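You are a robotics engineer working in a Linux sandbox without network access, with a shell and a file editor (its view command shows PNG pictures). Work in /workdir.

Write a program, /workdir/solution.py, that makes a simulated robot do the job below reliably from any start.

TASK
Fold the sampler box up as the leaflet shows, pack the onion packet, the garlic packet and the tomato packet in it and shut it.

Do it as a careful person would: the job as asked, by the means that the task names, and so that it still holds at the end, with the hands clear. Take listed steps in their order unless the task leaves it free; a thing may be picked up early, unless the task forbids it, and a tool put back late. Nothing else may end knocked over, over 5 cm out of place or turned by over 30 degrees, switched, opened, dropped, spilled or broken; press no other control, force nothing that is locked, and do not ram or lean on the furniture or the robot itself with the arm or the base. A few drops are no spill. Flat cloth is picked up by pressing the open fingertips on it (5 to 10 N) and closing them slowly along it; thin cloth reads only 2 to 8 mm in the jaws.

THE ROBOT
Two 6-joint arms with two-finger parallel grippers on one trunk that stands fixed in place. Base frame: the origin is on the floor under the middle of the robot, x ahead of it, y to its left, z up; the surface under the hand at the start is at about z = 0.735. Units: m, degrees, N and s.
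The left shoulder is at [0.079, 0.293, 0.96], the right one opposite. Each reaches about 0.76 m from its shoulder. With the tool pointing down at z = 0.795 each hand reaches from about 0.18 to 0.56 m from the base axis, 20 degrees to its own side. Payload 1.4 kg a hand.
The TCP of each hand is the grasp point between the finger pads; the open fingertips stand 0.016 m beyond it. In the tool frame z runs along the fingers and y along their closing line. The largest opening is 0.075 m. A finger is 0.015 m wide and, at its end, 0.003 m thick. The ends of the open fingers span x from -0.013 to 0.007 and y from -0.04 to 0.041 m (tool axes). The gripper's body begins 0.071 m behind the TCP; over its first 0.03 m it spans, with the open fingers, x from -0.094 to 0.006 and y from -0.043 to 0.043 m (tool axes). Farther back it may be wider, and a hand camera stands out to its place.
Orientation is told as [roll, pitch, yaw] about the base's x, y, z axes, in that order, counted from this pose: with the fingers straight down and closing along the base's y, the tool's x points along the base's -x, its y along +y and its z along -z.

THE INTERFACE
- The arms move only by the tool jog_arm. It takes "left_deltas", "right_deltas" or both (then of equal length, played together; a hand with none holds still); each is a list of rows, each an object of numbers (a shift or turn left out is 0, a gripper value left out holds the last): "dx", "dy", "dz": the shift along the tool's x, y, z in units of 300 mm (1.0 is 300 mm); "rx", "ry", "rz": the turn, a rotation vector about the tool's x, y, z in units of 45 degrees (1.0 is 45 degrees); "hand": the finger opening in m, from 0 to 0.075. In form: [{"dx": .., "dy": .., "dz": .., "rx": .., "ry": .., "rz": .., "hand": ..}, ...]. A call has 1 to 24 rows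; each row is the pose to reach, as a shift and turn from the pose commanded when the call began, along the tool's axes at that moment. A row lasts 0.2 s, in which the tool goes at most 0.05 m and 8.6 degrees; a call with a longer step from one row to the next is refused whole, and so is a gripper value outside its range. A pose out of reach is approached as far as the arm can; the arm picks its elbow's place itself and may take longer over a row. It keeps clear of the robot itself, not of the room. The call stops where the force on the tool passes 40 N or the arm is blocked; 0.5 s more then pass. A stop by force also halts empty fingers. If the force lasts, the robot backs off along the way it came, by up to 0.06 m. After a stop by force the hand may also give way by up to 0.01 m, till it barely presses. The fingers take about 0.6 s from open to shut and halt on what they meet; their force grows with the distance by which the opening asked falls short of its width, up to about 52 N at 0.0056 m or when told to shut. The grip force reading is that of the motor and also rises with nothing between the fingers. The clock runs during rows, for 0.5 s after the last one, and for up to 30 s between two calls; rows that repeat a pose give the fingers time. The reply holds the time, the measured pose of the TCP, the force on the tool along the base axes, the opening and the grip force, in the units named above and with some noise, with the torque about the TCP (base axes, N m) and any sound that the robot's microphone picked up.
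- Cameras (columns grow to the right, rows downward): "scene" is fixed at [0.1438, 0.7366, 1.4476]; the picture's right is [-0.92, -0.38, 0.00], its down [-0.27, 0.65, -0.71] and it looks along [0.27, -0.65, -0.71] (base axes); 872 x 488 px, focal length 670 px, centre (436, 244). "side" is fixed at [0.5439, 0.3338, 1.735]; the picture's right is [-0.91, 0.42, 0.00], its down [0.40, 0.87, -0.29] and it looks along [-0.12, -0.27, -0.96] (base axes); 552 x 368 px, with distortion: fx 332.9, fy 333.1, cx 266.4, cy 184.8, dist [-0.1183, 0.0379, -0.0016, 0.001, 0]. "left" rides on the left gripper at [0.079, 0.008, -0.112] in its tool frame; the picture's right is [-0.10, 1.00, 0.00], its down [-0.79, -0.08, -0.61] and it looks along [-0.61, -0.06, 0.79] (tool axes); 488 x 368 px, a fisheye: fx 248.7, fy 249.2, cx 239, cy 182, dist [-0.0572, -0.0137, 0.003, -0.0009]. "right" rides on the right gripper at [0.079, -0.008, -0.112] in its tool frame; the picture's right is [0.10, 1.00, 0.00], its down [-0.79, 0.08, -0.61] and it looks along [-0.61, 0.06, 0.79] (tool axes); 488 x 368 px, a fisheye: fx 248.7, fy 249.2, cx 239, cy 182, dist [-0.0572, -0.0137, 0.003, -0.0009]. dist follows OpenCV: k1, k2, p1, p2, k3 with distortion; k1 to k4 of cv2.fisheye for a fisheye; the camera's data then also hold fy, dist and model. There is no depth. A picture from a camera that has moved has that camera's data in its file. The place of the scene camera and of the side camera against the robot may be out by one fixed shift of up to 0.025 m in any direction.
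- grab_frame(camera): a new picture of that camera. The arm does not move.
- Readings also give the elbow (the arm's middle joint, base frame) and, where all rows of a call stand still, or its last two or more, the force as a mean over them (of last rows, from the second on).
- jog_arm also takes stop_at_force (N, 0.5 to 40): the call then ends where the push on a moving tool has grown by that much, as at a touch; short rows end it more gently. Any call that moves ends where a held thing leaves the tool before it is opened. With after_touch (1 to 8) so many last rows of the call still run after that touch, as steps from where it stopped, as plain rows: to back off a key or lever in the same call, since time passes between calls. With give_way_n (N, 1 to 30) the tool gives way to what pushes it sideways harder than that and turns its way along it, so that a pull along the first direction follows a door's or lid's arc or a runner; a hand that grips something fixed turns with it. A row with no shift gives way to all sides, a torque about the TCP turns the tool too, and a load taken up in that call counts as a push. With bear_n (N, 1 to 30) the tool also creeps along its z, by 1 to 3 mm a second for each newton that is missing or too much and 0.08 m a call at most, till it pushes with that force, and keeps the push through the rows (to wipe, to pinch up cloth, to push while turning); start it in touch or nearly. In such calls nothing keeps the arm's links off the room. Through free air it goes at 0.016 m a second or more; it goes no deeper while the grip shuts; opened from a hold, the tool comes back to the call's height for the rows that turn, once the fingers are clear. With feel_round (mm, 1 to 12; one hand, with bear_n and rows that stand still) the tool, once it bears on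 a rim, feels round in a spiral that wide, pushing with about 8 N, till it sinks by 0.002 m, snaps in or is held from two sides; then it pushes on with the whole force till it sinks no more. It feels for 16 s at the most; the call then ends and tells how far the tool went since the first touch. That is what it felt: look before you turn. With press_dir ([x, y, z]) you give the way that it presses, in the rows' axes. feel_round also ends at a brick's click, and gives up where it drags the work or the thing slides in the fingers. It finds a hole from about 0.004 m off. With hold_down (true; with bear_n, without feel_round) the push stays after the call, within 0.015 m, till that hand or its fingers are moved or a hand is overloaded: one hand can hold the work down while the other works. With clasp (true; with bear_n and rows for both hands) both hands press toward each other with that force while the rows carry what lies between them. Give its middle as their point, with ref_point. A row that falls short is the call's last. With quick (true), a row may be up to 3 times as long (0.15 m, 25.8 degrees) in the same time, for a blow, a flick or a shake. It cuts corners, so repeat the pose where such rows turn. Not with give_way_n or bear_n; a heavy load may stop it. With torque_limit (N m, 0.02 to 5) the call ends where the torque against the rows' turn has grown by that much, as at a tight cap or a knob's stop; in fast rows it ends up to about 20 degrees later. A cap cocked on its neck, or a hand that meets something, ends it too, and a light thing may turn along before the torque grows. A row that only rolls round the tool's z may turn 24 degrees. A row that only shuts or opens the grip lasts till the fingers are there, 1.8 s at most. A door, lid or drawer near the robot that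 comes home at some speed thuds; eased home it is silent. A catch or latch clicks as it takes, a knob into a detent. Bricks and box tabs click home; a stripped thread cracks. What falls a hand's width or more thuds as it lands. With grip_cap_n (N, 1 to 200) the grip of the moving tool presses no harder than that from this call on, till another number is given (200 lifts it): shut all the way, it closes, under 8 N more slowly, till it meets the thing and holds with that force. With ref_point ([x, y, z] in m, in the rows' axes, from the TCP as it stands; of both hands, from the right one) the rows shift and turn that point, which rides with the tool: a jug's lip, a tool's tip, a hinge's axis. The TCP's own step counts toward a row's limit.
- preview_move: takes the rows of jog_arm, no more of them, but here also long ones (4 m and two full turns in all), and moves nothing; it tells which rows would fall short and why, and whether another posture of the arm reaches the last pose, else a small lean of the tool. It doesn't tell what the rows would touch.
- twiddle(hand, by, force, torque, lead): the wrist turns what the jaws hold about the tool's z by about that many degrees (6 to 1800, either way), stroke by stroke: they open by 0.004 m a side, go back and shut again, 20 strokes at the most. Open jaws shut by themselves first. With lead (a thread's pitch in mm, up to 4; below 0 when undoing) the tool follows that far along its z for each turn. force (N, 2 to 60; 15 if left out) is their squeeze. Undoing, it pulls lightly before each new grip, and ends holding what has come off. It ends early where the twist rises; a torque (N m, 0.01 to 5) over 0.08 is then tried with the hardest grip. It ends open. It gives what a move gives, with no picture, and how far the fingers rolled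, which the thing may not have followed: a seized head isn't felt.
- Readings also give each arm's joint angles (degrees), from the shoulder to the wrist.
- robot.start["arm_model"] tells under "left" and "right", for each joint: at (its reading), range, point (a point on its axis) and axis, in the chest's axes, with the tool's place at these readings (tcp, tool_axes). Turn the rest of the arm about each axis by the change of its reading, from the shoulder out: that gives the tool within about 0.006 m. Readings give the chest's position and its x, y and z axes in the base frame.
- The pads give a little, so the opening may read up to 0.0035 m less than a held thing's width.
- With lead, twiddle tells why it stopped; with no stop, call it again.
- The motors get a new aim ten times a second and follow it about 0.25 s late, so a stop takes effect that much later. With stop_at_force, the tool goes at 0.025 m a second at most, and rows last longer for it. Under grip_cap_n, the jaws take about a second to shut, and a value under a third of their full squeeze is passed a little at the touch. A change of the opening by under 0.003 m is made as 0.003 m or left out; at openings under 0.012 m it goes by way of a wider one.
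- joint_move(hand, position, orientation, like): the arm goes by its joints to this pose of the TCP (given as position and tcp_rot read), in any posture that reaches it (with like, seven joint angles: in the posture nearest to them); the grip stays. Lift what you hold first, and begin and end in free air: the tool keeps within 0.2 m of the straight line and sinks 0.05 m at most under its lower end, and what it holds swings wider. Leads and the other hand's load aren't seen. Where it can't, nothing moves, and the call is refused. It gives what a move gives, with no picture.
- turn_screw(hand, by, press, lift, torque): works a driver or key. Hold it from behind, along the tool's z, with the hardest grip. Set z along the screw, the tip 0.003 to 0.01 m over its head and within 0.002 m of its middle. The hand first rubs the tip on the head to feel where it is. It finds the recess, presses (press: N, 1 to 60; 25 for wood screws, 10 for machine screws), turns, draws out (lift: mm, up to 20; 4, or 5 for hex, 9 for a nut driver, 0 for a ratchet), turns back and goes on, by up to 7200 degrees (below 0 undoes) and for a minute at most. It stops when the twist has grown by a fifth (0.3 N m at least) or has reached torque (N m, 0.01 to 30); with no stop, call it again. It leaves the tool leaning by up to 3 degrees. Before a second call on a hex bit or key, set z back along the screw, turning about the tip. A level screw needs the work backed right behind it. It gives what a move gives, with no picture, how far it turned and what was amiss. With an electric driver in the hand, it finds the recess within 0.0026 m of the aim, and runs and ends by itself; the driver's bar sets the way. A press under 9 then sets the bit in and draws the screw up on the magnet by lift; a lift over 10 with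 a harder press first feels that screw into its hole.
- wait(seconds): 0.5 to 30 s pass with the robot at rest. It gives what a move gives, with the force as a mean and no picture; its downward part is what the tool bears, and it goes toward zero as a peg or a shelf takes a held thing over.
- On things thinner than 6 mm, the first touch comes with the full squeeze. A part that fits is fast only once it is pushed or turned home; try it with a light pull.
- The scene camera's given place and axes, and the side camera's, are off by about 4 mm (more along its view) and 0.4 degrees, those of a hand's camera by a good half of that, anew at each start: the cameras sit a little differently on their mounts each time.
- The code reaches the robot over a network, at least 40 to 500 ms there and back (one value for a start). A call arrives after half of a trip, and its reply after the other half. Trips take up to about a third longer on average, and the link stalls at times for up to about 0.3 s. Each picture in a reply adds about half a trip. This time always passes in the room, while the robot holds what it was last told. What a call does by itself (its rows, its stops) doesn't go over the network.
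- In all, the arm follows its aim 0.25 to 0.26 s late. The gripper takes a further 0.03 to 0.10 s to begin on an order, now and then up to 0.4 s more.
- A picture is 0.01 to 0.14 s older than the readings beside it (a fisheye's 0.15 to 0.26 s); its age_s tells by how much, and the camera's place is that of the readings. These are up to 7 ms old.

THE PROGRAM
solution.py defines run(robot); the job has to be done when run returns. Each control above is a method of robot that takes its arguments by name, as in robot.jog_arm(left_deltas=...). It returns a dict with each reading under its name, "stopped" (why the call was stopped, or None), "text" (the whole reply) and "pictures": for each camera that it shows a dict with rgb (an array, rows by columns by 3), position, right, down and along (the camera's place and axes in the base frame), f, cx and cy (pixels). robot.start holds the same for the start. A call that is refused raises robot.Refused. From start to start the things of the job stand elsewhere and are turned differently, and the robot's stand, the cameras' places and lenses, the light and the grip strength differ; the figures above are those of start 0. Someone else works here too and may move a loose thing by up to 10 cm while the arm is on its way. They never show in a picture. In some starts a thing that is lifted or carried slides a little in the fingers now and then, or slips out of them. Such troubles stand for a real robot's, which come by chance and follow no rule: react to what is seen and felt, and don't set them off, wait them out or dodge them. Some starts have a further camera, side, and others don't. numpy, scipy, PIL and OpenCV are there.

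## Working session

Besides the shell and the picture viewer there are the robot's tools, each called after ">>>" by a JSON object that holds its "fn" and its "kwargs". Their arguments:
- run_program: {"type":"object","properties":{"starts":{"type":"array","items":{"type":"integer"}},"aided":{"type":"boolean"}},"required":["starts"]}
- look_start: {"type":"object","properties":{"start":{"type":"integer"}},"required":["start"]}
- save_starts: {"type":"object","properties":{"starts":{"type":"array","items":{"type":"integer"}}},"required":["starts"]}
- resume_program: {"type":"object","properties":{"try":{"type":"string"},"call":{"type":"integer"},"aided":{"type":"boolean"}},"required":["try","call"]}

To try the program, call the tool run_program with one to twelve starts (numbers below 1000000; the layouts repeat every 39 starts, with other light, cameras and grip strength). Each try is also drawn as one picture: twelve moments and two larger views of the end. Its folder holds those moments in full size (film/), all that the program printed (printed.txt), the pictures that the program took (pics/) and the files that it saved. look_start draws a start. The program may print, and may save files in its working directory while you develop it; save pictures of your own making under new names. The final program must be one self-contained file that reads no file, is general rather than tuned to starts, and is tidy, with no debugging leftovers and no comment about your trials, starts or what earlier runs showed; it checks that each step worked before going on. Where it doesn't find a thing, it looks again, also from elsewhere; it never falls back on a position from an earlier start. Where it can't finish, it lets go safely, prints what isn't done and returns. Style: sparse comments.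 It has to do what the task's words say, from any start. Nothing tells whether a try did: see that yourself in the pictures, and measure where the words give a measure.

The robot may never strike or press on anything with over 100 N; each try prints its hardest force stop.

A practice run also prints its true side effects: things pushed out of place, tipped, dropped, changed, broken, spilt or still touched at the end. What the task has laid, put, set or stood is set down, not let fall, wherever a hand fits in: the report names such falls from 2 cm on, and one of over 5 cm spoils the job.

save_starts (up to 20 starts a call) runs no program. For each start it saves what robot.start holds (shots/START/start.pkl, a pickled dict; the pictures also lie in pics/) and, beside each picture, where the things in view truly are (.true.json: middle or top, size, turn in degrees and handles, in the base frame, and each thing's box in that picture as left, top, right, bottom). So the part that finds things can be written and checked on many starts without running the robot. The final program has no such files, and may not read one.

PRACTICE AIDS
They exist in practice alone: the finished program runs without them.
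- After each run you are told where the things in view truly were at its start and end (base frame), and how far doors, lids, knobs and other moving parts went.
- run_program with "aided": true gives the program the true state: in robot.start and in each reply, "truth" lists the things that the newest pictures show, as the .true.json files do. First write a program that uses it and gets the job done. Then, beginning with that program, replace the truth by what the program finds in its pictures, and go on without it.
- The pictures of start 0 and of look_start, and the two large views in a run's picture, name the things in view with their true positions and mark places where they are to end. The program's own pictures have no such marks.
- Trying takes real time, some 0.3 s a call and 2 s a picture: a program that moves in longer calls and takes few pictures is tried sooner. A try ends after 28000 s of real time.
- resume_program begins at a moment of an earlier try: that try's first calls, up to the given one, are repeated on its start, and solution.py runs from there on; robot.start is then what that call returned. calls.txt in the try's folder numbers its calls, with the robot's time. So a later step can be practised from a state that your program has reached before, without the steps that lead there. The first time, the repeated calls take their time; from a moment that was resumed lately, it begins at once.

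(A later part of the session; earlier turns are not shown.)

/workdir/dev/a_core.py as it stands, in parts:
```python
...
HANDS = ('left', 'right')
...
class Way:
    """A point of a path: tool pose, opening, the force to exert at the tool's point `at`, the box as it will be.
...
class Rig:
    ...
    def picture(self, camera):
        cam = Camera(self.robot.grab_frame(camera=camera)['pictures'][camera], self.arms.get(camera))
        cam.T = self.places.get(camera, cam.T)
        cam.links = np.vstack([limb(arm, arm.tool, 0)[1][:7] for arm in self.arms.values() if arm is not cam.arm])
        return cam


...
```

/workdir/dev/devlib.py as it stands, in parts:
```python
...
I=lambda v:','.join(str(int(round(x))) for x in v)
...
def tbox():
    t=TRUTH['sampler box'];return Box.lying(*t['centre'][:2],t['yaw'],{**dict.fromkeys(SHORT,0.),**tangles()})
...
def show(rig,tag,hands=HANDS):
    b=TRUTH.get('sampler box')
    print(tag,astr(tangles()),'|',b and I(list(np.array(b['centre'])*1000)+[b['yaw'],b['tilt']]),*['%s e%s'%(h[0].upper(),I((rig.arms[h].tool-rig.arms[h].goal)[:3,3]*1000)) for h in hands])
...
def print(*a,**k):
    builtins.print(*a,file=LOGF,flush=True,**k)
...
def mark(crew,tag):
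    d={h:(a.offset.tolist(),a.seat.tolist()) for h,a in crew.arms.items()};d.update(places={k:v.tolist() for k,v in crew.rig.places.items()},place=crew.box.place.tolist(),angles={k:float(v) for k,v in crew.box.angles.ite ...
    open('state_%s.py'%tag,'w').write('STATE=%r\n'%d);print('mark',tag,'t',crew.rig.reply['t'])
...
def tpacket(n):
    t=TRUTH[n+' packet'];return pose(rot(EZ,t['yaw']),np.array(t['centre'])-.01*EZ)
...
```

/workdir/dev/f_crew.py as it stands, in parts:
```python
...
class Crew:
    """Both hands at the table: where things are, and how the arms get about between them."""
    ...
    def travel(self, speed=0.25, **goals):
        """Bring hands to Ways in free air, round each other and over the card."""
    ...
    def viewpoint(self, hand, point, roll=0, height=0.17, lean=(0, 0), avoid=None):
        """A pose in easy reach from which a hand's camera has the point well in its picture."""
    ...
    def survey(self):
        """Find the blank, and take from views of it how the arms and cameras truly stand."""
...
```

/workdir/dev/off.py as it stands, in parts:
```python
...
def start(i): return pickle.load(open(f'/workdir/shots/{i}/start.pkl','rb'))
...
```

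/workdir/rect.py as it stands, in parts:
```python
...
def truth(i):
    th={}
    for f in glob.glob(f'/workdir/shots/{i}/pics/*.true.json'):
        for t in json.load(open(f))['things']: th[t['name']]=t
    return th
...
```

```bash
cd /workdir/dev && cat devlib.py mk.sh last.sh; cat x5.py; ls; ls ../runs | tail -5
```

```text
import pickle,builtins,time
SHORT={'left side':'LS','right side':'RS','left back ear':'LB','right back ear':'RB','left front ear':'LF','right front ear':'RF','front wall':'F','wall top':'T','inner wall':'I','back wall':'B','lid':'L','left lid wing':'LW','right lid wing':'RW','lid flap':'P'}
TRUTH={};FRESH=[]
I=lambda v:','.join(str(int(round(x))) for x in v)
def tangles(): return {n:TRUTH['sampler box '+n]['now'] for n in SHORT if 'sampler box '+n in TRUTH}
def tbox():
    t=TRUTH['sampler box'];return Box.lying(*t['centre'][:2],t['yaw'],{**dict.fromkeys(SHORT,0.),**tangles()})
def astr(a): return ' '.join(f'{SHORT[k]}{round(v)}'+'?'*('sampler box '+k not in FRESH) for k,v in a.items() if abs(v)>=1)
def show(rig,tag,hands=HANDS):
    b=TRUTH.get('sampler box')
    print(tag,astr(tangles()),'|',b and I(list(np.array(b['centre'])*1000)+[b['yaw'],b['tilt']]),*['%s e%s'%(h[0].upper(),I((rig.arms[h].tool-rig.arms[h].goal)[:3,3]*1000)) for h in hands])
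LOG=[];CAMS=[]
_take=Rig.take
def take(self,reply):
    r=_take(self,reply)
    TRUTH.update({t['name']:t for t in reply.get('truth',[])});FRESH[:]=[t['name'] for t in reply.get('truth',[])]
    LOG.append(dict(r={k:v for k,v in reply.items() if k not in('pictures',)},arms={h:dict(q=a.q,qc=a.q_cmd,qg=a.q_goal,way=a.way,w=a.wrench,tool=a.tool,goal=a.goal) for h,a in self.arms.items()}))
    return r
Rig.take=take
_picture=Rig.picture
def picture(self,camera):
    c=_picture(self,camera)
    CAMS.append(dict(name=camera,T=c.T.copy(),links=c.links,mount=getattr(c,'mount',None),truth=dict(TRUTH),t=self.reply['t']))
    return c
Rig.picture=picture
LOGF=open('log.txt','w')
def print(*a,**k):
    builtins.print(*a,file=LOGF,flush=True,**k)
def run(robot):
    import traceback
    np.set_printoptions(precision=1,suppress=True,linewidth=200)
    TRUTH.update({t['name']:t for t in robot.start.get('truth',[])})
    try: main(robot)
    except Exception: print(traceback.format_exc()[-900:])
    finally: pickle.dump((dict(robot.start,pictures=None),LOG,CAMS),open('log.pkl','wb'))
def resume(robot):
    crew=Crew(robot);d=STATE
    for h,arm in crew.arms.items(): arm.offset,arm.seat=np.array(d[h][0]),np.array(d[h][1])
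    crew.rig.places={k:np.array(v) for k,v in d['places'].items()};crew.box=Box.lying(*d['place'],d['angles'])
    if gap(crew.arms['left'].tool,crew.arms['right'].tool)[0]<.3: crew.recover()
    else:
        for h,arm in crew.arms.items(): crew.rig.jump(h,shifted(arm.tool,.01*EZ))
    return crew
def mark(crew,tag):
    d={h:(a.offset.tolist(),a.seat.tolist()) for h,a in crew.arms.items()};d.update(places={k:v.tolist() for k,v in crew.rig.places.items()},place=crew.box.place.tolist(),angles={k:float(v) for k,v in crew.box.angles.items()})
    open('state_%s.py'%tag,'w').write('STATE=%r\n'%d);print('mark',tag,'t',crew.rig.reply['t'])
_approach=Crew.approach
def approach(crew,task):
    t0=time.process_time();hand,legs,paths=r=_approach(crew,task);Rb=crew.box.T[:3,:3];T=paths[1][hand][0].T;hold=paths[0].get(other(hand),[None])[0];crew.before=tangles()
    print('>',task.name,hand,'z',I(T[:3,2]@Rb*100),'x',I(T[:3,0]@Rb*100),'hold',hold and I(carry(inv(crew.box.T)@hold.T,TIP)*1000),'err',I((crew.box.place-tbox().place)*[1e3,1e3,1]) if TRUTH else '','t',crew.rig.reply['t'],'cpu %.1f'%(time.process_time()-t0))
    return r
Crew.approach=approach
_run=Crew.run;VERBOSE=[1]
def run_leg(crew,hand,leg,path):
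    n=len(LOG)
    try: _run(crew,hand,leg,path)
    finally:
        arm,w,Rb=crew.arms[hand],path[hand][-1],crew.box.T[:3,:3];now=tangles()
        snd=[l for e in LOG[n:] for l in e['r']['text'].splitlines() if 'heard' in l]
        if VERBOSE[0] or snd: print('   jaw %.1f/%.1f'%(arm.opening*1e3,w.jaw*1e3),'e',I((carry(arm.tool,w.at)-carry(w.T,w.at))@Rb*1e3),'F',I(arm.force@Rb),'x',I(crew.extra@Rb),'lag',round(gap(arm.seen,arm.cmd)[0]*1e3),astr({k:v for k,v in now.items() if abs(v-crew.before.get(k,0))>2}),*snd,*(['aid e',I((carry(crew.arms[other(hand)].tool,TIP)-carry(path[other(hand)][-1].T,TIP))@Rb*1e3),'box',I((tbox().T[:3,3]-crew.box.T[:3,3])@Rb*1e3),TRUTH['sampler box']['tilt']] if leg[-1].aid else []))
Crew.run=run_leg
def true_table(edge,far=.66):
    t=TRUTH.get('packet tray') or dict(centre=TRUTH['garlic packet']['centre'],yaw=TRUTH['garlic packet']['yaw']-90)
    P=(np.stack([Plan.X,Plan.Y,Plan.X*0],-1)-t['centre'])@rot(EZ,t['yaw'])
    return Table(edge,(abs(P[...,0])<.067)&(abs(P[...,1])<.147),Plan.X>far)
_slide=Crew.slide
def slide_(crew,target):
    v=VERBOSE[0];VERBOSE[0]=0;r=_slide(crew,target);VERBOSE[0]=v;crew.box=crew.box.bent(tangles())
    if r: print('  slid',r,I(target*[1e3,1e3,1]),'->',I(tbox().place*[1e3,1e3,1]))
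    return r
Crew.slide=slide_
def do(crew,tasks,verbose=1,later=()):
    ok=True
    try:
        t0=time.process_time();task=crew.prepare(tasks,later);VERBOSE[0]=verbose
        if time.process_time()-t0>3: print('  planning %.0f s'%(time.process_time()-t0))
        crew.perform(task)
    except Trouble as e: print('!',str(e)[:110],astr(tangles()));crew.recover();ok=False
    crew.box=crew.box.bent(tangles());show(crew.rig,'  =',[]);return ok
def fold(crew,names,top,goal,tries=5,verbose=0):
    for k in range(tries):
        todo=[n for n in names if crew.box.slope(n)<goal]
        if todo: do(crew,[nip_task(crew.box,n,top) for n in todo],verbose)
def ears(crew,verbose=0):
    for k in range(7):
        todo=[n for n in NAMES if 'ear' in n and crew.box.angles[n]<(60 if 'front' in n else 86)]
        if todo: do(crew,[ear_task(crew.box,n,135 if 'front' in n else 170) for n in todo],verbose)
def tpacket(n):
    t=TRUTH[n+' packet'];return pose(rot(EZ,t['yaw']),np.array(t['centre'])-.01*EZ)
def pack(crew):
    for n,slot in zip(('onion','tomato','garlic'),(-57,57,0)):
        task=crew.prepare(pack_tasks(crew,tpacket(n),slot));hand=task.hands[0];rig=crew.rig
        w=Way(tpacket(n)@task.grip,.072)
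        crew.travel(**{hand:w.free(.07*EZ),other(hand):Way(crew.parks[other(hand)],.075)})
        rig.picture(hand);rig.move(.08,**{hand:[w.free(.03*EZ)]});crew.arms[hand].learn();rig.move(.05,**{hand:[w]})
        g=w.but(jaw=.052,order=0);rig.move(squeeze=10,**{hand:[g]});rig.rest(.5);print(n,'open',crew.arms[hand].opening,rig.reply[hand+'_grip_force'])
        rig.move(.08,**{hand:[g.free(.09*EZ)]});crew.laden=hand
        print('  held',I(carry(inv(crew.arms[hand].tool),tpacket(n)[:3,3])*1e3),'want',I(inv(task.grip)[:3,3]*1e3),TRUTH[n+' packet']['tilt'])
        crew.perform(task);crew.laden=None
        for m in ('onion','garlic','tomato'): print('   ',m,I(carry(inv(tbox().T),tpacket(m)[:3,3])*1e3),wrap(TRUTH[m+' packet']['yaw']-tbox().place[2]),TRUTH[m+' packet']['tilt'],end='')
        print()
#!/bin/bash
cd /workdir/dev; cat [a-g]_*.py devlib.py "$@" > ../solution.py; python3 -m py_compile ../solution.py && rm -rf ../__pycache__
ls -d /workdir/runs/* | tail -${1:-1} | head -1
def main(robot):
    crew=resume(robot);crew.rig.picture('scene');crew.table=true_table(.217);crew.box=crew.box.bent(tangles())
    do(crew,[shut_task(crew.box,10)])
    crew.recover()
    crew.rig.rest(3);crew.rig.picture('scene');crew.rig.rest(1);show(crew.rig,'end',[])
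    crew.rig.rest(20);show(crew.rig,'end',[])
a_core.py
b_box.py
c_reach.py
c_table.py
d_moves.py
devlib.py
e_plan.py
f_crew.py
last.sh
lay.py
mk.sh
mont.py
off.py
off2.py
old
s11_a.py
s11_back.py
s11_bears.py
s11_click.py
s11_ears.py
s11_flap.py
s11_inner.py
s11_lift.py
s11_pack.py
s11_roll.py
s11_sides.py
s11_survey.py
s11_wings.py
s4_sides.py
s4_survey.py
t10.py
t11.py
t5.py
t7.py
t8.py
t9.py
tl.py
x3.py
x4.py
x5.py
x6.py
x7.py
x8.py
x_roll.py
058_start11
059_start11
060_start11
061_start11
062_start11
```

```bash
cd /workdir/dev && sed -n 355,404p a_core.py; cat off.py off2.py t9.py lay.py tl.py mont.py; ls ../shots/0 ../shots/0/pics; du -sh ../runs; df -h /workdir | tail -1
```

```text
        if arm is not None:
            self.mount = arm.seat @ inv(arm.seen) @ self.T
            self.q, self.T = arm.q, arm.tool @ self.mount
        self.filtered, self.links = None, []

    def pivot(self):
        return self.T[:3, 3] if self.arm is None else (self.T @ inv(self.mount))[:3, 3]

    def inside(self, u):
        height, width = self.rgb.shape[:2]
        ok = (u[..., 0] > 4) & (u[..., 0] < width - 5) & (u[..., 1] > 4) & (u[..., 1] < height - 5)
        if self.lens['model'] == 'fisheye':
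            ok &= np.hypot(u[..., 0] - self.lens['cx'], u[..., 1] - self.lens['cy']) < 0.93 * self.lens['f']
        return ok

    def layers(self):
        """Log pictures of red over blue and of brightness; also finds the table's tint and what counts as dark."""
        if self.filtered is None:
            logs = np.log(cv2.GaussianBlur(self.rgb.astype(np.float32), (0, 0), 0.7) + 4)
            self.filtered = warm, light = logs[..., 0] - logs[..., 2], logs.mean(-1)
            u = self.project(np.mgrid[0.3:0.75:0.01, -0.35:0.6:0.01, TABLE:TABLE + 0.5].reshape(3, -1).T)
            col, row = u[self.inside(u)].astype(int).T
            if len(col) < 50:
                row, col = np.mgrid[50:300:10, 100:400:10].reshape(2, -1)
            self.dark = np.percentile(light[row, col], 75) - 0.95
            self.neutral = np.percentile(warm[row, col][light[row, col] > self.dark + 0.3], 15) + 0.02
            for *centre, radius in self.links:
                depth = (centre - self.T[:3, 3]) @ self.T[:3, 2]
                if depth > 0.1:
                    cv2.circle(light, tuple(map(int, self.project(centre))), int(1.1 * self.lens['f'] * radius / depth), 0, -1)
        return self.filtered

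    def project(self, P):
        x, y, z = np.moveaxis((np.asarray(P) - self.T[:3, 3]) @ self.T[:3, :3], -1, 0)
        lens = self.lens
        if lens['model'] == 'fisheye':
            r = np.hypot(x, y) + 1e-12
            t, k = np.minimum(np.arctan2(r, z), 1.5), lens['dist']
            t2 = t * t
            g = t * (1 + t2 * (k[0] + t2 * (k[1] + t2 * (k[2] + t2 * k[3])))) / r
            u, v = x * g, y * g
        else:
            z = np.maximum(z, 0.01)
            u, v = np.clip(x / z, -1.5, 1.5), np.clip(y / z, -1.5, 1.5)
            if lens['dist'] is not None:
                k1, k2, p1, p2, k3 = lens['dist']
                r2 = u * u + v * v
                g = 1 + r2 * (k1 + r2 * (k2 + r2 * k3))
                u, v = u * g + 2 * p1 * u * v + p2 * (r2 + 2 * u * u), v * g + p1 * (r2 + 2 * v * v) + 2 * p2 * u * v
        return np.stack([lens['f'] * u + lens['cx'], (lens['fy'] or lens['f']) * v + lens['cy']], -1)
import sys,os,glob,json,pickle,time
sys.path.insert(0,'/workdir')
for _f in sorted(glob.glob('/workdir/dev/[a-g]_*.py')): exec(compile(open(_f).read(),_f,'exec'))
from rect import truth
np.set_printoptions(precision=1,suppress=True,linewidth=180)
def start(i): return pickle.load(open(f'/workdir/shots/{i}/start.pkl','rb'))
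def draw(cam,box,s=1.5):
    im=cv2.resize(cam.rgb,None,fx=s,fy=s);e=Edges(cam,box);o,st,cl=e.search(1.5)
    for u,f,x in zip(e.u,e.free,st): cv2.circle(im,tuple(((u+.5)*s).astype(int)),1,((0,255,0) if f else (0,200,255)) if x>.5 else (255,0,0),-1)
    return im
def sheet(ims,cols,name='/workdir/pics/r.png'):
    H=min(i.shape[0] for i in ims);ims=[cv2.resize(i,(i.shape[1]*H//i.shape[0],H),interpolation=cv2.INTER_AREA) for i in ims]
    rows=[np.hstack(ims[i:i+cols]) for i in range(0,len(ims),cols)];W=max(r.shape[1] for r in rows)
    cv2.imwrite(name,np.vstack([np.pad(r,((0,0),(0,W-r.shape[1]),(0,0))) for r in rows])[...,::-1])
def loadpic(f):
    d=json.load(open(f[:-4]+'.json'));d['rgb']=cv2.imread(f)[...,::-1].copy();return d
def runcams(d):
    """cameras of a run, as they were made in it"""
    st,LOG,CAMS=pickle.load(open(d+'/log.pkl','rb'));fs=[f for f in sorted(glob.glob(d+'/pics/*.png')) if not os.path.basename(f).startswith('000_')]
    arms={h:Arm(h,st) for h in HANDS};out=[]
    for f,c in zip(fs,CAMS):
        e=[e for e in LOG if e['r']['t']<=c['t']][-1]
        for a in arms.values(): a.read(e['r'])
        cam=Camera(loadpic(f),arms.get(c['name']));cam.links=c['links'];cam.info=c;cam.file=f;out.append(cam)
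    return arms,out
def truebox(th):
    t=th['sampler box'];return Box.lying(*t['centre'][:2],t['yaw'],{n:th.get('sampler box '+n,{}).get('now',0.) for n in NAMES[1:]})
from off import *
import builtins
_src=open('/workdir/dev/devlib.py').read().replace("LOGF=open('log.txt','w')","LOGF=sys.stdout")
exec(_src)
class Fake:
    def __init__(s,i): s.start=start(i)
def crew_at(i=4): return Crew(Fake(i))
from off2 import *
crew=crew_at(11)
crew.table=Table(.15,Plan.X>5,Plan.X>.66)
S={'left side':84,'right side':84};E={**S,**{n:75 for n in NAMES if 'ear' in n}}
K={**E,'left side':90,'right side':90,'left front ear':90,'right front ear':90,**dict.fromkeys(FRONT,90)};W={**K,'left lid wing':92,'right lid wing':92};P={**W,'lid flap':94}
B=lambda a:Box.lying(0,0,0).bent(a)
def build(which):
    T={}
    for w in which:
        t0=time.time()
        T[w]={'LS':lambda:nip_task(B({}),'left side',160),'RS':lambda:nip_task(B({}),'right side',160),
          'LF':lambda:ear_task(B(S),'left front ear',135),'RF':lambda:ear_task(B(S),'right front ear',135),'LB':lambda:ear_task(B(S),'left back ear',170),'RB':lambda:ear_task(B(S),'right back ear',170),
          'I':lambda:nip_task(B(E),'inner wall',138),'I2':lambda:nip_task(B({**E,'inner wall':35}),'inner wall',138),'lift':lambda:lift_task(B({**E,'wall top':62})),'roll':lambda:roll_task(B({**E,'front wall':42,'wall top':36})),
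          'click':lambda:click_task(B(K)),'LW':lambda:nip_task(B(K),'left lid wing',170),'RW':lambda:nip_task(B(K),'right lid wing',170),'P':lambda:nip_task(B(W),'lid flap',170),
          'back':lambda:back_task(B(P)),'shut':lambda:shut_task(B({**P,'back wall':43,'lid flap':56}),10),'back2':lambda:back_task(B({**P,'back wall':19}))}[w]()
        print(w,len(T[w].strokes),'%.1fs'%(time.time()-t0),end='; ')
    print();return T
def table(T,xs=(.32,.37,.42,.47),ys=(-.05,.0,.05,.1,.15,.2,.25,.3),yaws=(-120,-90,-60,-30,0,30,60)):
    print('yaw:   ',*['%-*d'%(len(ys),a) for a in yaws])
    for w,t in T.items():
        t0=time.time()
        for x in xs: print('%-4s%3d'%(w,x*100),*[''.join((lambda c:'.' if c>2.4 else str(int(c*4)))(t.cost(crew,(x,y,a))) for y in ys) for a in yaws],'%.1fs'%(time.time()-t0) if x==xs[-1] else '')
if __name__=='__main__': table(build(sys.argv[1:]))
from off import *
ims=[]
names=set()
for i in range(39):
    th=truth(i);st=start(i);arms={h:Arm(h,st) for h in HANDS}
    cam=Camera(st['pictures']['scene']);S=230
    X,Y=np.meshgrid(np.arange(1.0,-.0,-1/S),np.arange(.65,-.6,-1/S),indexing='ij')
    u=cam.project(np.stack([X,Y,X*0+TABLE],-1)).astype(np.float32)
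    im=cv2.remap(cam.rgb,u[...,0],u[...,1],cv2.INTER_AREA)
    px=lambda P:np.int32(np.stack([(.65-P[...,1])*S,(1.0-P[...,0])*S],-1))
    b=th['sampler box'];B=Box.lying(*b['centre'][:2],b['yaw'])
    for n in NAMES: cv2.polylines(im,[px(carry(B.frames[n],PANELS[n].V))],True,(255,255,0),1)
    t=th.get('packet tray')
    if t:
        V=carry(pose(rot(EZ,t['yaw']),t['centre']),np.array([[1,1,0],[1,-1,0],[-1,-1,0],[-1,1,0]])*np.array(t['size'])/2);cv2.polylines(im,[px(V)],True,(255,0,0),1)
    for y in (.3,-.3): cv2.circle(im,tuple(px(np.array([.06,y]))),int(.55*S),(0,255,0),1)
    cv2.putText(im,str(i),(3,14),0,.5,(255,255,255),1);ims.append(im);names|=set(th)
sheet(ims,7);print([n for n in names if 'sampler' not in n])
import pickle,sys,numpy as np
from scipy.spatial.transform import Rotation as R
s,LOG,C=pickle.load(open(sys.argv[1]+'/log.pkl','rb'))
t0,t1=float(sys.argv[2]),float(sys.argv[3]);b=None
for e in LOG:
    r=e['r'];T={t['name']:t for t in r.get('truth',[])};b=T.get('sampler box',b)
    if t0<=r['t']<=t1:
        Rb=R.from_euler('z',b['yaw'],degrees=True).as_matrix();o=[]
        for h,a in e['arms'].items():
            tip=lambda T:T[:3,3]+T[:3,2]*.016
            o.append('%s %s e%s F%s'%(h[0],((tip(a['tool'])-b['centre'])@Rb*1e3).round().astype(int),((tip(a['tool'])-tip(a['goal']))@Rb*1e3).round().astype(int),(np.array(r[h+'_force'])@Rb).round().astype(int)))
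        print(r['t'],(np.array(b['centre'])*1e3).round().astype(int),b['yaw'],b['tilt'],*o)
import sys,cv2,numpy as np,glob
# usage: mont.py cols scale files...
cols=int(sys.argv[1]);s=float(sys.argv[2]);ims=[cv2.imread(f) for f in sys.argv[3:]]
H=int(368*s);ims=[cv2.resize(i,(int(i.shape[1]*H/i.shape[0]),H),interpolation=cv2.INTER_AREA if H<i.shape[0] else cv2.INTER_CUBIC) for i in ims]
for i,f in zip(ims,sys.argv[3:]): cv2.putText(i,f.split('/')[-1][:-4],(4,14),0,.5,(0,255,255),1)
rows=[np.hstack(ims[i:i+cols]) for i in range(0,len(ims),cols)];W=max(r.shape[1] for r in rows)
cv2.imwrite('/workdir/pics/r.png',np.vstack([np.pad(r,((0,0),(0,W-r.shape[1]),(0,0))) for r in rows]))
../shots/0:
pics
start.pkl

../shots/0/pics:
000_left.json
000_left.png
000_left.true.json
000_right.json
000_right.png
000_right.true.json
000_scene.json
000_scene.png
000_scene.true.json
000_side.json
000_side.png
000_side.true.json
677M	../runs
/dev/vda        252G  2.3G   79G   3% /
```

View /workdir/start0/pics/000_scene.png

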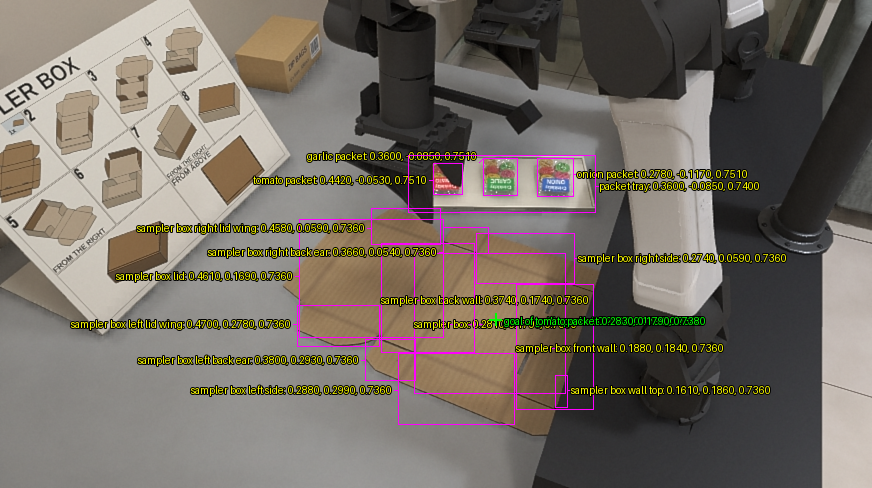

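```bash
cd /workdir/dev && python3 lay.py; python3 - <<'E'
from off import *
for i in range(39):
    th=truth(i);b=th['sampler box'];t=th.get('packet tray')
    print(i,np.round(np.array(b['centre'][:2])*1e3).astype(int),round(b['yaw']),t and (np.round(np.array(t['centre'][:2])*1e3).astype(int).tolist(),round(t['yaw'])),'side' in start(i)['pictures'],end=' | ')
E
python3 -c "
import cv2;print(cv2.imread('/workdir/pics/r.png').shape)"
```

```text
['onion packet', 'tomato packet', 'packet tray', 'garlic packet']
0 [281 179] -93 ([360, -85], -69) True | 1 [348 194] -11 None True | 2 [478 220] -34 ([359, -222], -161) True | 3 [476 -72] -36 ([613, -322], -72) True | 4 [376 166] -103 ([433, -167], -122) True | 5 [344 185] -21 ([355, -232], -23) True | 6 [410 226] -56 ([369, -131], 136) True | 7 [417  75] -94 ([520, -243], -69) True | 8 [352 176] -35 None True | 9 [366 162] -31 ([431, -104], -70) True | 10 [534 250] 38 None True | 11 [375 141] -5 None True | 12 [357 224] -102 ([305, -153], 19) True | 13 [424  87] 21 None True | 14 [346  69] 9 ([412, -254], 159) True | 15 [465  69] -36 ([412, -248], 85) True | 16 [358 203] -120 ([408, -115], -76) True | 17 [402 133] -8 ([377, -212], 16) True | 18 [332 177] -108 ([311, -182], 131) True | 19 [451 100] -7 None True | 20 [342 111] -12 ([450, -144], 123) True | 21 [428 129] -107 ([505, -189], -61) True | 22 [524 219] -37 None True | 23 [526 245] -45 None True | 24 [380 166] -109 None True | 25 [421 272] -69 None True | 26 [332  78] -137 ([428, -368], 17) True | 27 [403 273] -97 ([460, -65], 135) True | 28 [464  77] -81 None True | 29 [379 184] -88 None True | 30 [373  94] -61 ([435, -161], -94) True | 31 [487 280] -39 None True | 32 [496  81] 73 ([411, -303], -66) True | 33 [381 175] -82 ([378, -134], 176) True | 34 [292 226] -74 ([401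, -135], 13) True | 35 [428  65] -46 ([437, -287], 72) True | 36 [355 -16] -74 ([399, -342], -17) True | 37 [445 328] 16 ([577, -60], -23) True | 38 [394 213] -68 ([372, -202], -35) True | (1380, 2016, 3)
```

View /workdir/pics/r.png

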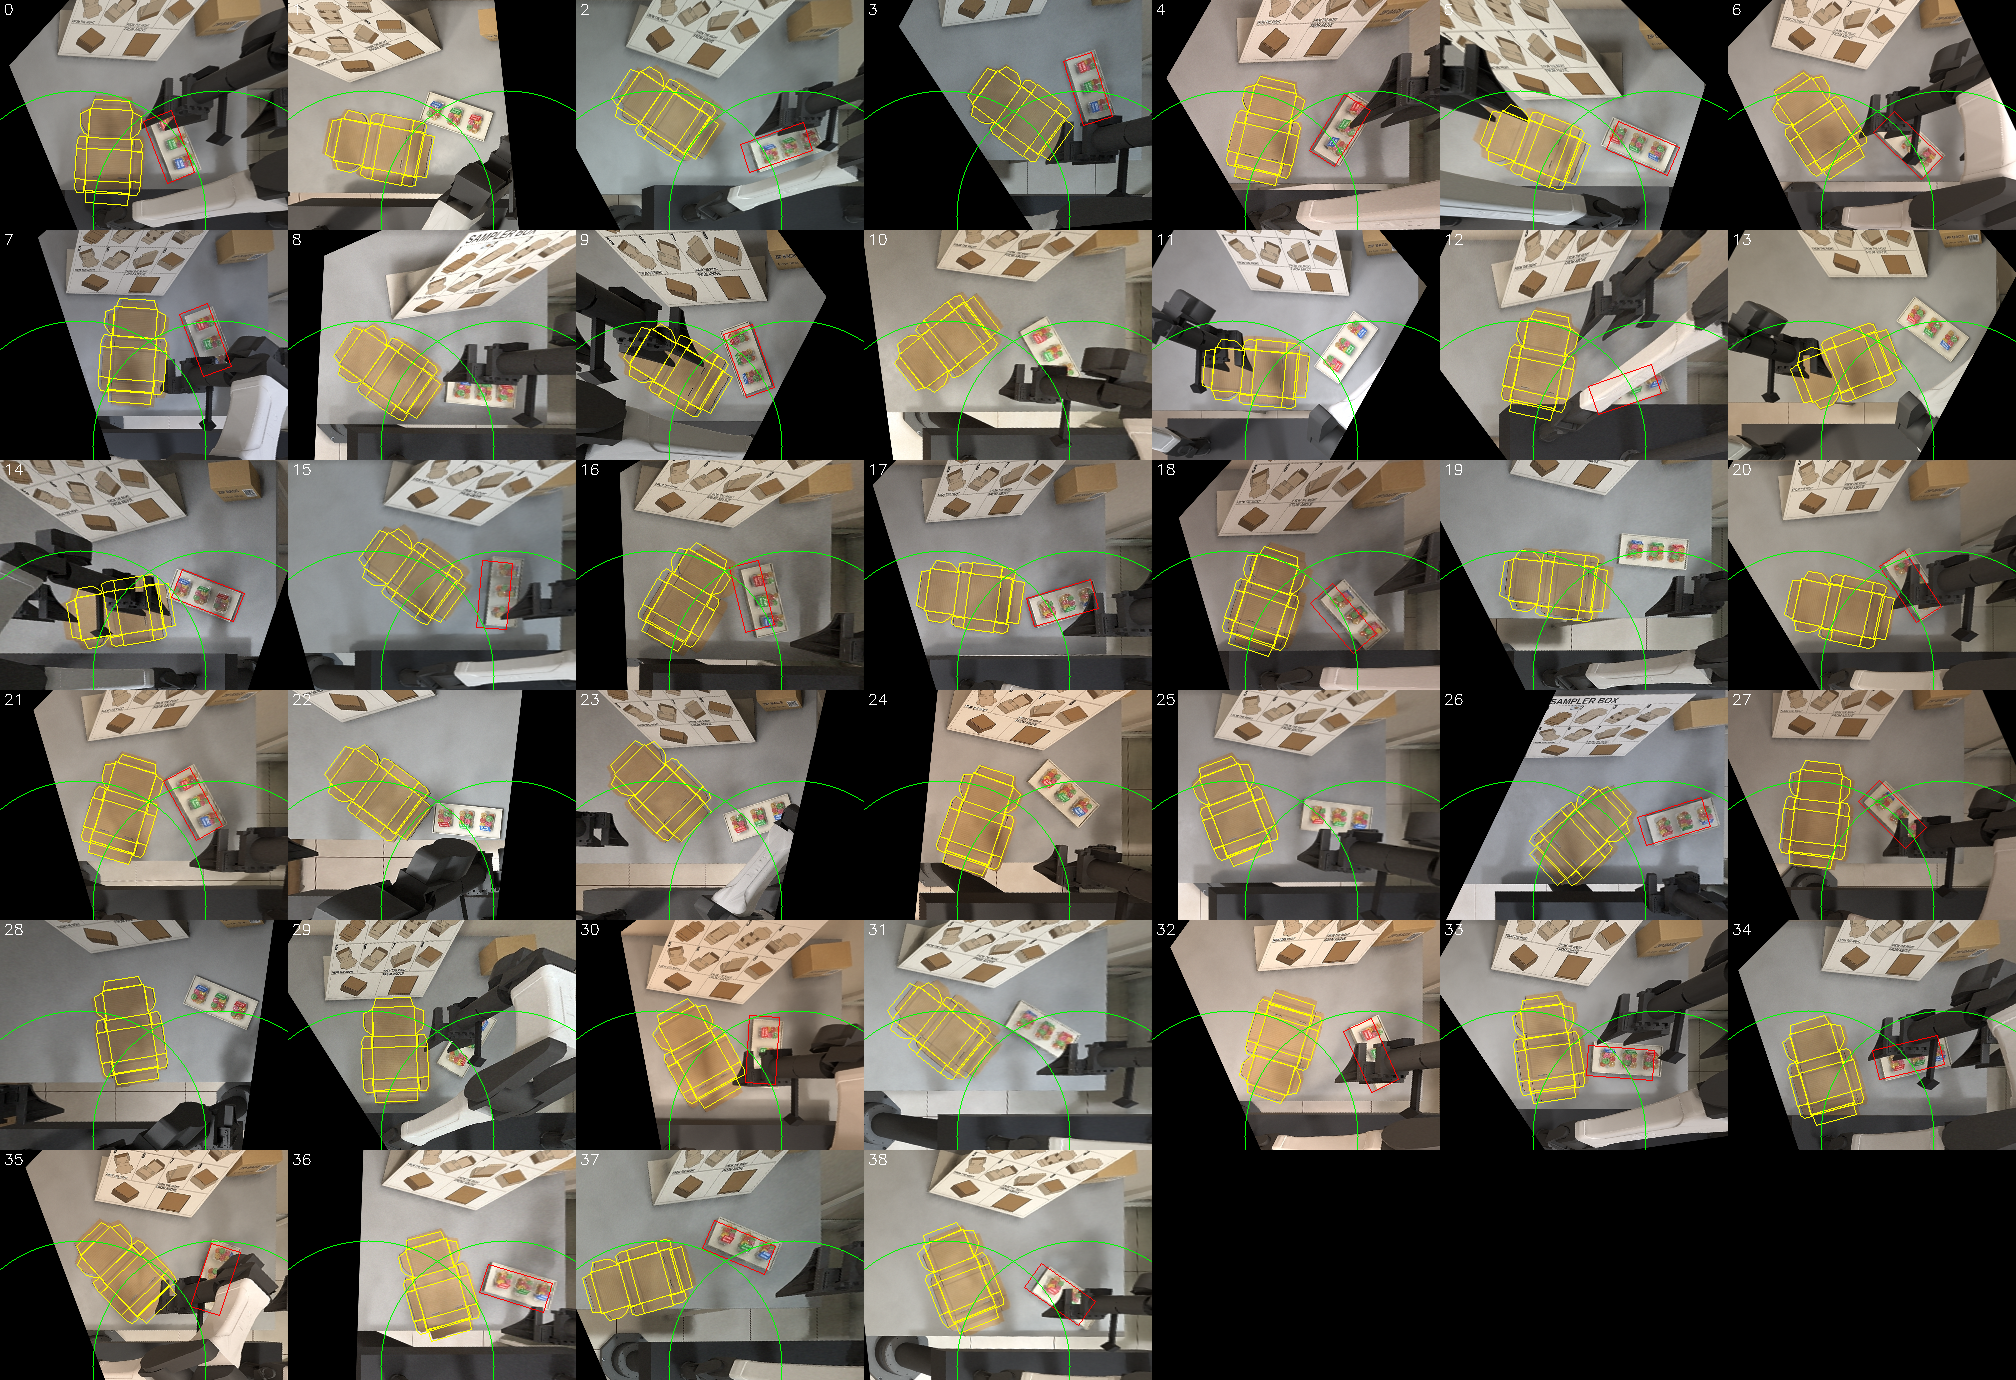

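```bash
cd /workdir/dev && cat > x9.py <<'E'
def main(robot):
    crew=Crew(robot);cams=crew.survey();show(crew.rig,'survey',[])
    print('err',I((crew.box.place-tbox().place)*[1e3,1e3,10]));mark(crew,'survey')
    crew.travel(**{h:Way(crew.parks[h],.075) for h in HANDS})
    for c in (*HANDS,*crew.rig.cameras): crew.rig.picture(c)
    P=tpacket('garlic')[:3,3]
    crew.travel(right=crew.viewpoint('right',P,0,.17));crew.rig.picture('right')
    for n in ('onion','tomato'):
        crew.travel(right=crew.viewpoint('right',tpacket(n)[:3,3],0,.1));crew.rig.picture('right')
E
./mk.sh x9.py
```

```text
(no output)
```

>>> {"fn": "run_program", "kwargs": {"starts": [0,2,3,5,7,10,12,14,22,26,28,37], "aided": true}}

```text
start 0: the program ran to its end; ended at 59 s after 36 calls; force stops 0; side effects: none; picture: runs/063_start0/film.png
truly, at the start (base frame, m): sampler box middle [0.281, 0.179, 0.736], turned -93.0 degrees; onion packet middle [0.278, -0.117, 0.751], turned 18.0 degrees; sampler box inside top [0.283, 0.179, 0.738], turned -93.0 degrees; garlic packet middle [0.36, -0.085, 0.751], turned 21.0 degrees; tomato packet middle [0.442, -0.053, 0.751], turned 24.0 degrees; sampler box back wall middle [0.374, 0.174, 0.736], turned to -0.0 degrees (shut 90.0, open 0.0); packet tray middle [0.36, -0.085, 0.74], turned -69.0 degrees; sampler box left back ear middle [0.38, 0.293, 0.736], turned to 0.0 degrees (shut 90.0, open 0.0); sampler box lid middle [0.461, 0.169, 0.736], turned to -0.0 degrees (shut 90.0, open 0.0); sampler box left side middle [0.288, 0.299, 0.736], turned to 0.0 degrees (shut 90.0, open 0.0); sampler box right back ear middle [0.366, 0.054, 0.736], turned to 0.0 degrees (shut 90.0, open 0.0); sampler box left lid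 wing middle [0.47, 0.278, 0.736], turned to 0.0 degrees (shut 90.0, open 0.0); sampler box right side middle [0.274, 0.059, 0.736], turned to 0.0 degrees (shut 90.0, open 0.0); sampler box front wall middle [0.188, 0.184, 0.736], turned to -0.0 degrees (shut 90.0, open 0.0); sampler box right lid wing middle [0.458, 0.059, 0.736], turned to 0.0 degrees (shut 90.0, open 0.0); sampler box wall top middle [0.161, 0.186, 0.736], turned to -0.0 degrees (shut 90.0, open 0.0)
truly, at the end (base frame, m): sampler box middle [0.281, 0.179, 0.736], turned -93.0 degrees; onion packet middle [0.278, -0.117, 0.751], turned 18.0 degrees; sampler box inside top [0.283, 0.179, 0.738], turned -93.0 degrees; garlic packet middle [0.36, -0.085, 0.751], turned 21.0 degrees; tomato packet middle [0.442, -0.053, 0.751], turned 24.0 degrees; packet tray middle [0.36, -0.085, 0.74], turned -69.0 degrees; sampler box right lid wing middle [0.458, 0.059, 0.736], turned to 0.0 degrees (shut 90.0, open 0.0); sampler box right back ear middle [0.366, 0.054, 0.736], turned to 0.0 degrees (shut 90.0, open 0.0); sampler box right side middle [0.274, 0.059, 0.736], turned to 0.0 degrees (shut 90.0, open 0.0); sampler box left side middle [0.288, 0.299, 0.736], turned to 0.0 degrees (shut 90.0, open 0.0); sampler box lid middle [0.461, 0.169, 0.736], turned to -0.0 degrees (shut 90.0, open 0.0); sampler box left back ear middle [0.38, 0.293, 0.736], turned to 0.0 degrees (shut 90.0, open 0.0); sampler box lid flap middle [0.544, 0.164, 0.736], turned to 0.0 degrees (shut 90.0, open 0.0); sampler box back wall middle [0.374, 0.174, 0.736], turned to -0.0 degrees (shut 90.0, open 0.0); sampler box left front ear middle [0.193, 0.304, 0.736], turned to -0.0 degrees (shut 90.0, open 0.0); sampler box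 left lid wing middle [0.47, 0.278, 0.736], turned to 0.0 degrees (shut 90.0, open 0.0)
truly, parts that move: sampler box back wall turns from 90 (shut) to 0 (open) degrees: -0 at the start, -0 to -0 on the way, -0 at the end; sampler box left back ear turns from 90 (shut) to 0 (open) degrees: 0 at the start, 0 to 0 on the way, 0 at the end; sampler box lid turns from 90 (shut) to 0 (open) degrees: -0 at the start, -0 to -0 on the way, -0 at the end; sampler box left side turns from 90 (shut) to 0 (open) degrees: 0 at the start, 0 to 0 on the way, 0 at the end; sampler box right back ear turns from 90 (shut) to 0 (open) degrees: 0 at the start, 0 to 0 on the way, 0 at the end; sampler box left lid wing turns from 90 (shut) to 0 (open) degrees: 0 at the start, 0 to 0 on the way, 0 at the end; sampler box right side turns from 90 (shut) to 0 (open) degrees: 0 at the start, 0 to 0 on the way, 0 at the end; sampler box front wall turns from 90 (shut) to 0 (open) degrees: -0 at the start, -0 to -0 on the way, -0 at the end

start 2: the program ran to its end; ended at 75 s after 36 calls; force stops 0; side effects: none; picture: runs/063_start2/film.png
truly, at the start (base frame, m): sampler box middle [0.478, 0.22, 0.736], turned -34.0 degrees; onion packet middle [0.33, -0.139, 0.751], turned -74.0 degrees; sampler box inside top [0.479, 0.222, 0.738], turned -34.0 degrees; garlic packet middle [0.359, -0.222, 0.751], turned -71.0 degrees; tomato packet middle [0.388, -0.305, 0.751], turned -68.0 degrees; packet tray middle [0.359, -0.222, 0.74], turned -161.0 degrees; sampler box inner wall middle [0.397, 0.099, 0.736], turned to 0.0 degrees (shut 90.0, open 0.0); sampler box left front ear middle [0.325, 0.208, 0.736], turned to -0.0 degrees (shut 90.0, open 0.0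); sampler box wall top middle [0.411, 0.121, 0.736], turned to -0.0 degrees (shut 90.0, open 0.0); sampler box front wall middle [0.426, 0.143, 0.736], turned to -0.0 degrees (shut 90.0, open 0.0); sampler box left side middle [0.378, 0.287, 0.736], turned to 0.0 degrees (shut 90.0, open 0.0); sampler box right front ear middle [0.525, 0.075, 0.736], turned to -0.0 degrees (shut 90.0, open 0.0); sampler box right side middle [0.578, 0.153, 0.736], turned to 0.0 degrees (shut 90.0, open 0.0); sampler box left back ear middle [0.429, 0.363, 0.736], turned to 0.0 degrees (shut 90.0, open 0.0); sampler box back wall middle [0.529, 0.297, 0.736], turned to -0.0 degrees (shut 90.0, open 0.0); sampler box right back ear middle [0.629, 0.23, 0.736], turned to 0.0 degrees (shut 90.0, open 0.0)
truly, at the end (base frame, m): sampler box middle [0.478, 0.22, 0.736], turned -34.0 degrees; onion packet middle [0.33, -0.139, 0.751], turned -74.0 degrees; sampler box inside top [0.479, 0.222, 0.738], turned -34.0 degrees; garlic packet middle [0.359, -0.222, 0.751], turned -71.0 degrees; tomato packet middle [0.388, -0.305, 0.751], turned -68.0 degrees; packet tray middle [0.359, -0.222, 0.74], turned -161.0 degrees; sampler box left side middle [0.378, 0.287, 0.736], turned to 0.0 degrees (shut 90.0, open 0.0); sampler box left front ear middle [0.325, 0.208, 0.736], turned to -0.0 degrees (shut 90.0, open 0.0); sampler box left back ear middle [0.429, 0.363, 0.736], turned to 0.0 degrees (shut 90.0, open 0.0); sampler box left lid wing middle [0.488, 0.433, 0.736], turned to 0.0 degrees (shut 90.0, open 0.0); sampler box front wall middle [0.426, 0.143, 0.736], turned to -0.0 degrees (shut 90.0, open 0.0); sampler box back wall middle [0.529, 0.297, 0.736], turned to -0.0 degrees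 (shut 90.0, open 0.0); sampler box wall top middle [0.411, 0.121, 0.736], turned to -0.0 degrees (shut 90.0, open 0.0); sampler box inner wall middle [0.397, 0.099, 0.736], turned to 0.0 degrees (shut 90.0, open 0.0); sampler box lid middle [0.578, 0.37, 0.736], turned to -0.0 degrees (shut 90.0, open 0.0); sampler box right front ear middle [0.525, 0.075, 0.736], turned to -0.0 degrees (shut 90.0, open 0.0)
truly, parts that move: sampler box inner wall turns from 90 (shut) to 0 (open) degrees: 0 at the start, 0 to 0 on the way, 0 at the end; sampler box left front ear turns from 90 (shut) to 0 (open) degrees: -0 at the start, -0 to -0 on the way, -0 at the end; sampler box wall top turns from 90 (shut) to 0 (open) degrees: -0 at the start, -0 to -0 on the way, -0 at the end; sampler box front wall turns from 90 (shut) to 0 (open) degrees: -0 at the start, -0 to -0 on the way, -0 at the end; sampler box left side turns from 90 (shut) to 0 (open) degrees: 0 at the start, 0 to 0 on the way, 0 at the end; sampler box right front ear turns from 90 (shut) to 0 (open) degrees: -0 at the start, -0 to -0 on the way, -0 at the end; sampler box right side turns from 90 (shut) to 0 (open) degrees: 0 at the start, 0 to 0 on the way, 0 at the end; sampler box left back ear turns from 90 (shut) to 0 (open) degrees: 0 at the start, 0 to 0 on the way, 0 at the end

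start 3: the program ran to its end; ended at 57 s after 36 calls; force stops 0; side effects: none; picture: runs/063_start3/film.png
truly, at the start (base frame, m): sampler box middle [0.476, -0.072, 0.736], turned -36.0 degrees; onion packet middle [0.53, -0.349, 0.751], turned 15.0 degrees; sampler box inside top [0.477, -0.07, 0.738], turned -36.0 degrees; garlic packet middle [0.613, -0.322, 0.751], turned 18.0 degrees; tomato packet middle [0.697, -0.295, 0.751], turned 21.0 degrees; sampler box inner wall middle [0.39, -0.19, 0.736], turned to 0.0 degrees (shut 90.0, open 0.0); sampler box left side middle [0.378, -0.001, 0.736], turned to 0.0 degrees (shut 90.0, open 0.0); sampler box left front ear middle [0.323, -0.078, 0.736], turned to -0.0 degrees (shut 90.0, open 0.0); sampler box wall top middle [0.405, -0.168, 0.736], turned to -0.0 degrees (shut 90.0, open 0.0); sampler box left back ear middle [0.433, 0.073, 0.736], turned to 0.0 degrees (shut 90.0, open 0.0); sampler box front wall middle [0.421, -0.147, 0.736], turned to -0.0 degrees (shut 90.0, open 0.0); sampler box right front ear middle [0.517, -0.219, 0.736], turned to -0.0 degrees (shut 90.0, open 0.0); packet tray middle [0.613, -0.322, 0.74], turned -72.0 degrees; sampler box left lid wing middle [0.495, 0.141, 0.736], turned to 0.0 degrees (shut 90.0, open 0.0); sampler box back wall middle [0.53, 0.003, 0.736], turned to -0.0 degrees (shut 90.0, open 0.0); sampler box right side middle [0.573, -0.142, 0.736], turned to 0.0 degrees (shut 90.0, open 0.0)
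truly, at the end (base frame, m): sampler box middle [0.476, -0.072, 0.736], turned -36.0 degrees; onion packet middle [0.53, -0.349, 0.751], turned 15.0 degrees; sampler box inside top [0.477, -0.07, 0.738], turned -36.0 degrees; garlic packet middle [0.613, -0.322, 0.751], turned 18.0 degrees; tomato packet middle [0.697, -0.295, 0.751], turned 21.0 degrees; packet tray middle [0.613, -0.322, 0.74], turned -72.0 degrees; sampler box right front ear middle [0.517, -0.219, 0.736], turned to -0.0 degrees (shut 90.0, open 0.0); sampler box right side middle [0.573, -0.142, 0.736], turned to 0.0 degrees (shut 90.0, open 0.0); sampler box right back ear middle [0.627, -0.068, 0.736], turned to 0.0 degrees (shut 90.0, open 0.0); sampler box wall top middle [0.405, -0.168, 0.736], turned to -0.0 degrees (shut 90.0, open 0.0); sampler box front wall middle [0.421, -0.147, 0.736], turned to -0.0 degrees (shut 90.0, open 0.0); sampler box inner wall middle [0.39, -0.19, 0.736], turned to 0.0 degrees (shut 90.0, open 0.0); sampler box back wall middle [0.53, 0.003, 0.736], turned to -0.0 degrees (shut 90.0, open 0.0); sampler box right lid wing middle [0.672, 0.012, 0.736], turned to 0.0 degrees (shut 90.0, open 0.0); sampler box left lid wing middle [0.495, 0.141, 0.736], turned to 0.0 degrees (shut 90.0, open 0.0); sampler box left back ear middle [0.433, 0.073, 0.736], turned to 0.0 degrees (shut 90.0, open 0.0)
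truly, parts that move: sampler box inner wall turns from 90 (shut) to 0 (open) degrees: 0 at the start, 0 to 0 on the way, 0 at the end; sampler box left side turns from 90 (shut) to 0 (open) degrees: 0 at the start, 0 to 0 on the way, 0 at the end; sampler box left front ear turns from 90 (shut) to 0 (open) degrees: -0 at the start, -0 to -0 on the way, -0 at the end; sampler box wall top turns from 90 (shut) to 0 (open) degrees: -0 at the start, -0 to -0 on the way, -0 at the end; sampler box left back ear turns from 90 (shut) to 0 (open) degrees: 0 at the start, 0 to 0 on the way, 0 at the end; sampler box front wall turns from 90 (shut) to 0 (open) degrees: -0 at the start, -0 to -0 on the way, -0 at the end; sampler box right front ear turns from 90 (shut) to 0 (open) degrees: -0 at the start, -0 to -0 on the way, -0 at the end; sampler box left lid wing turns from 90 (shut) to 0 (open) degrees: 0 at the start, 0 to 0 on the way, 0 at the end

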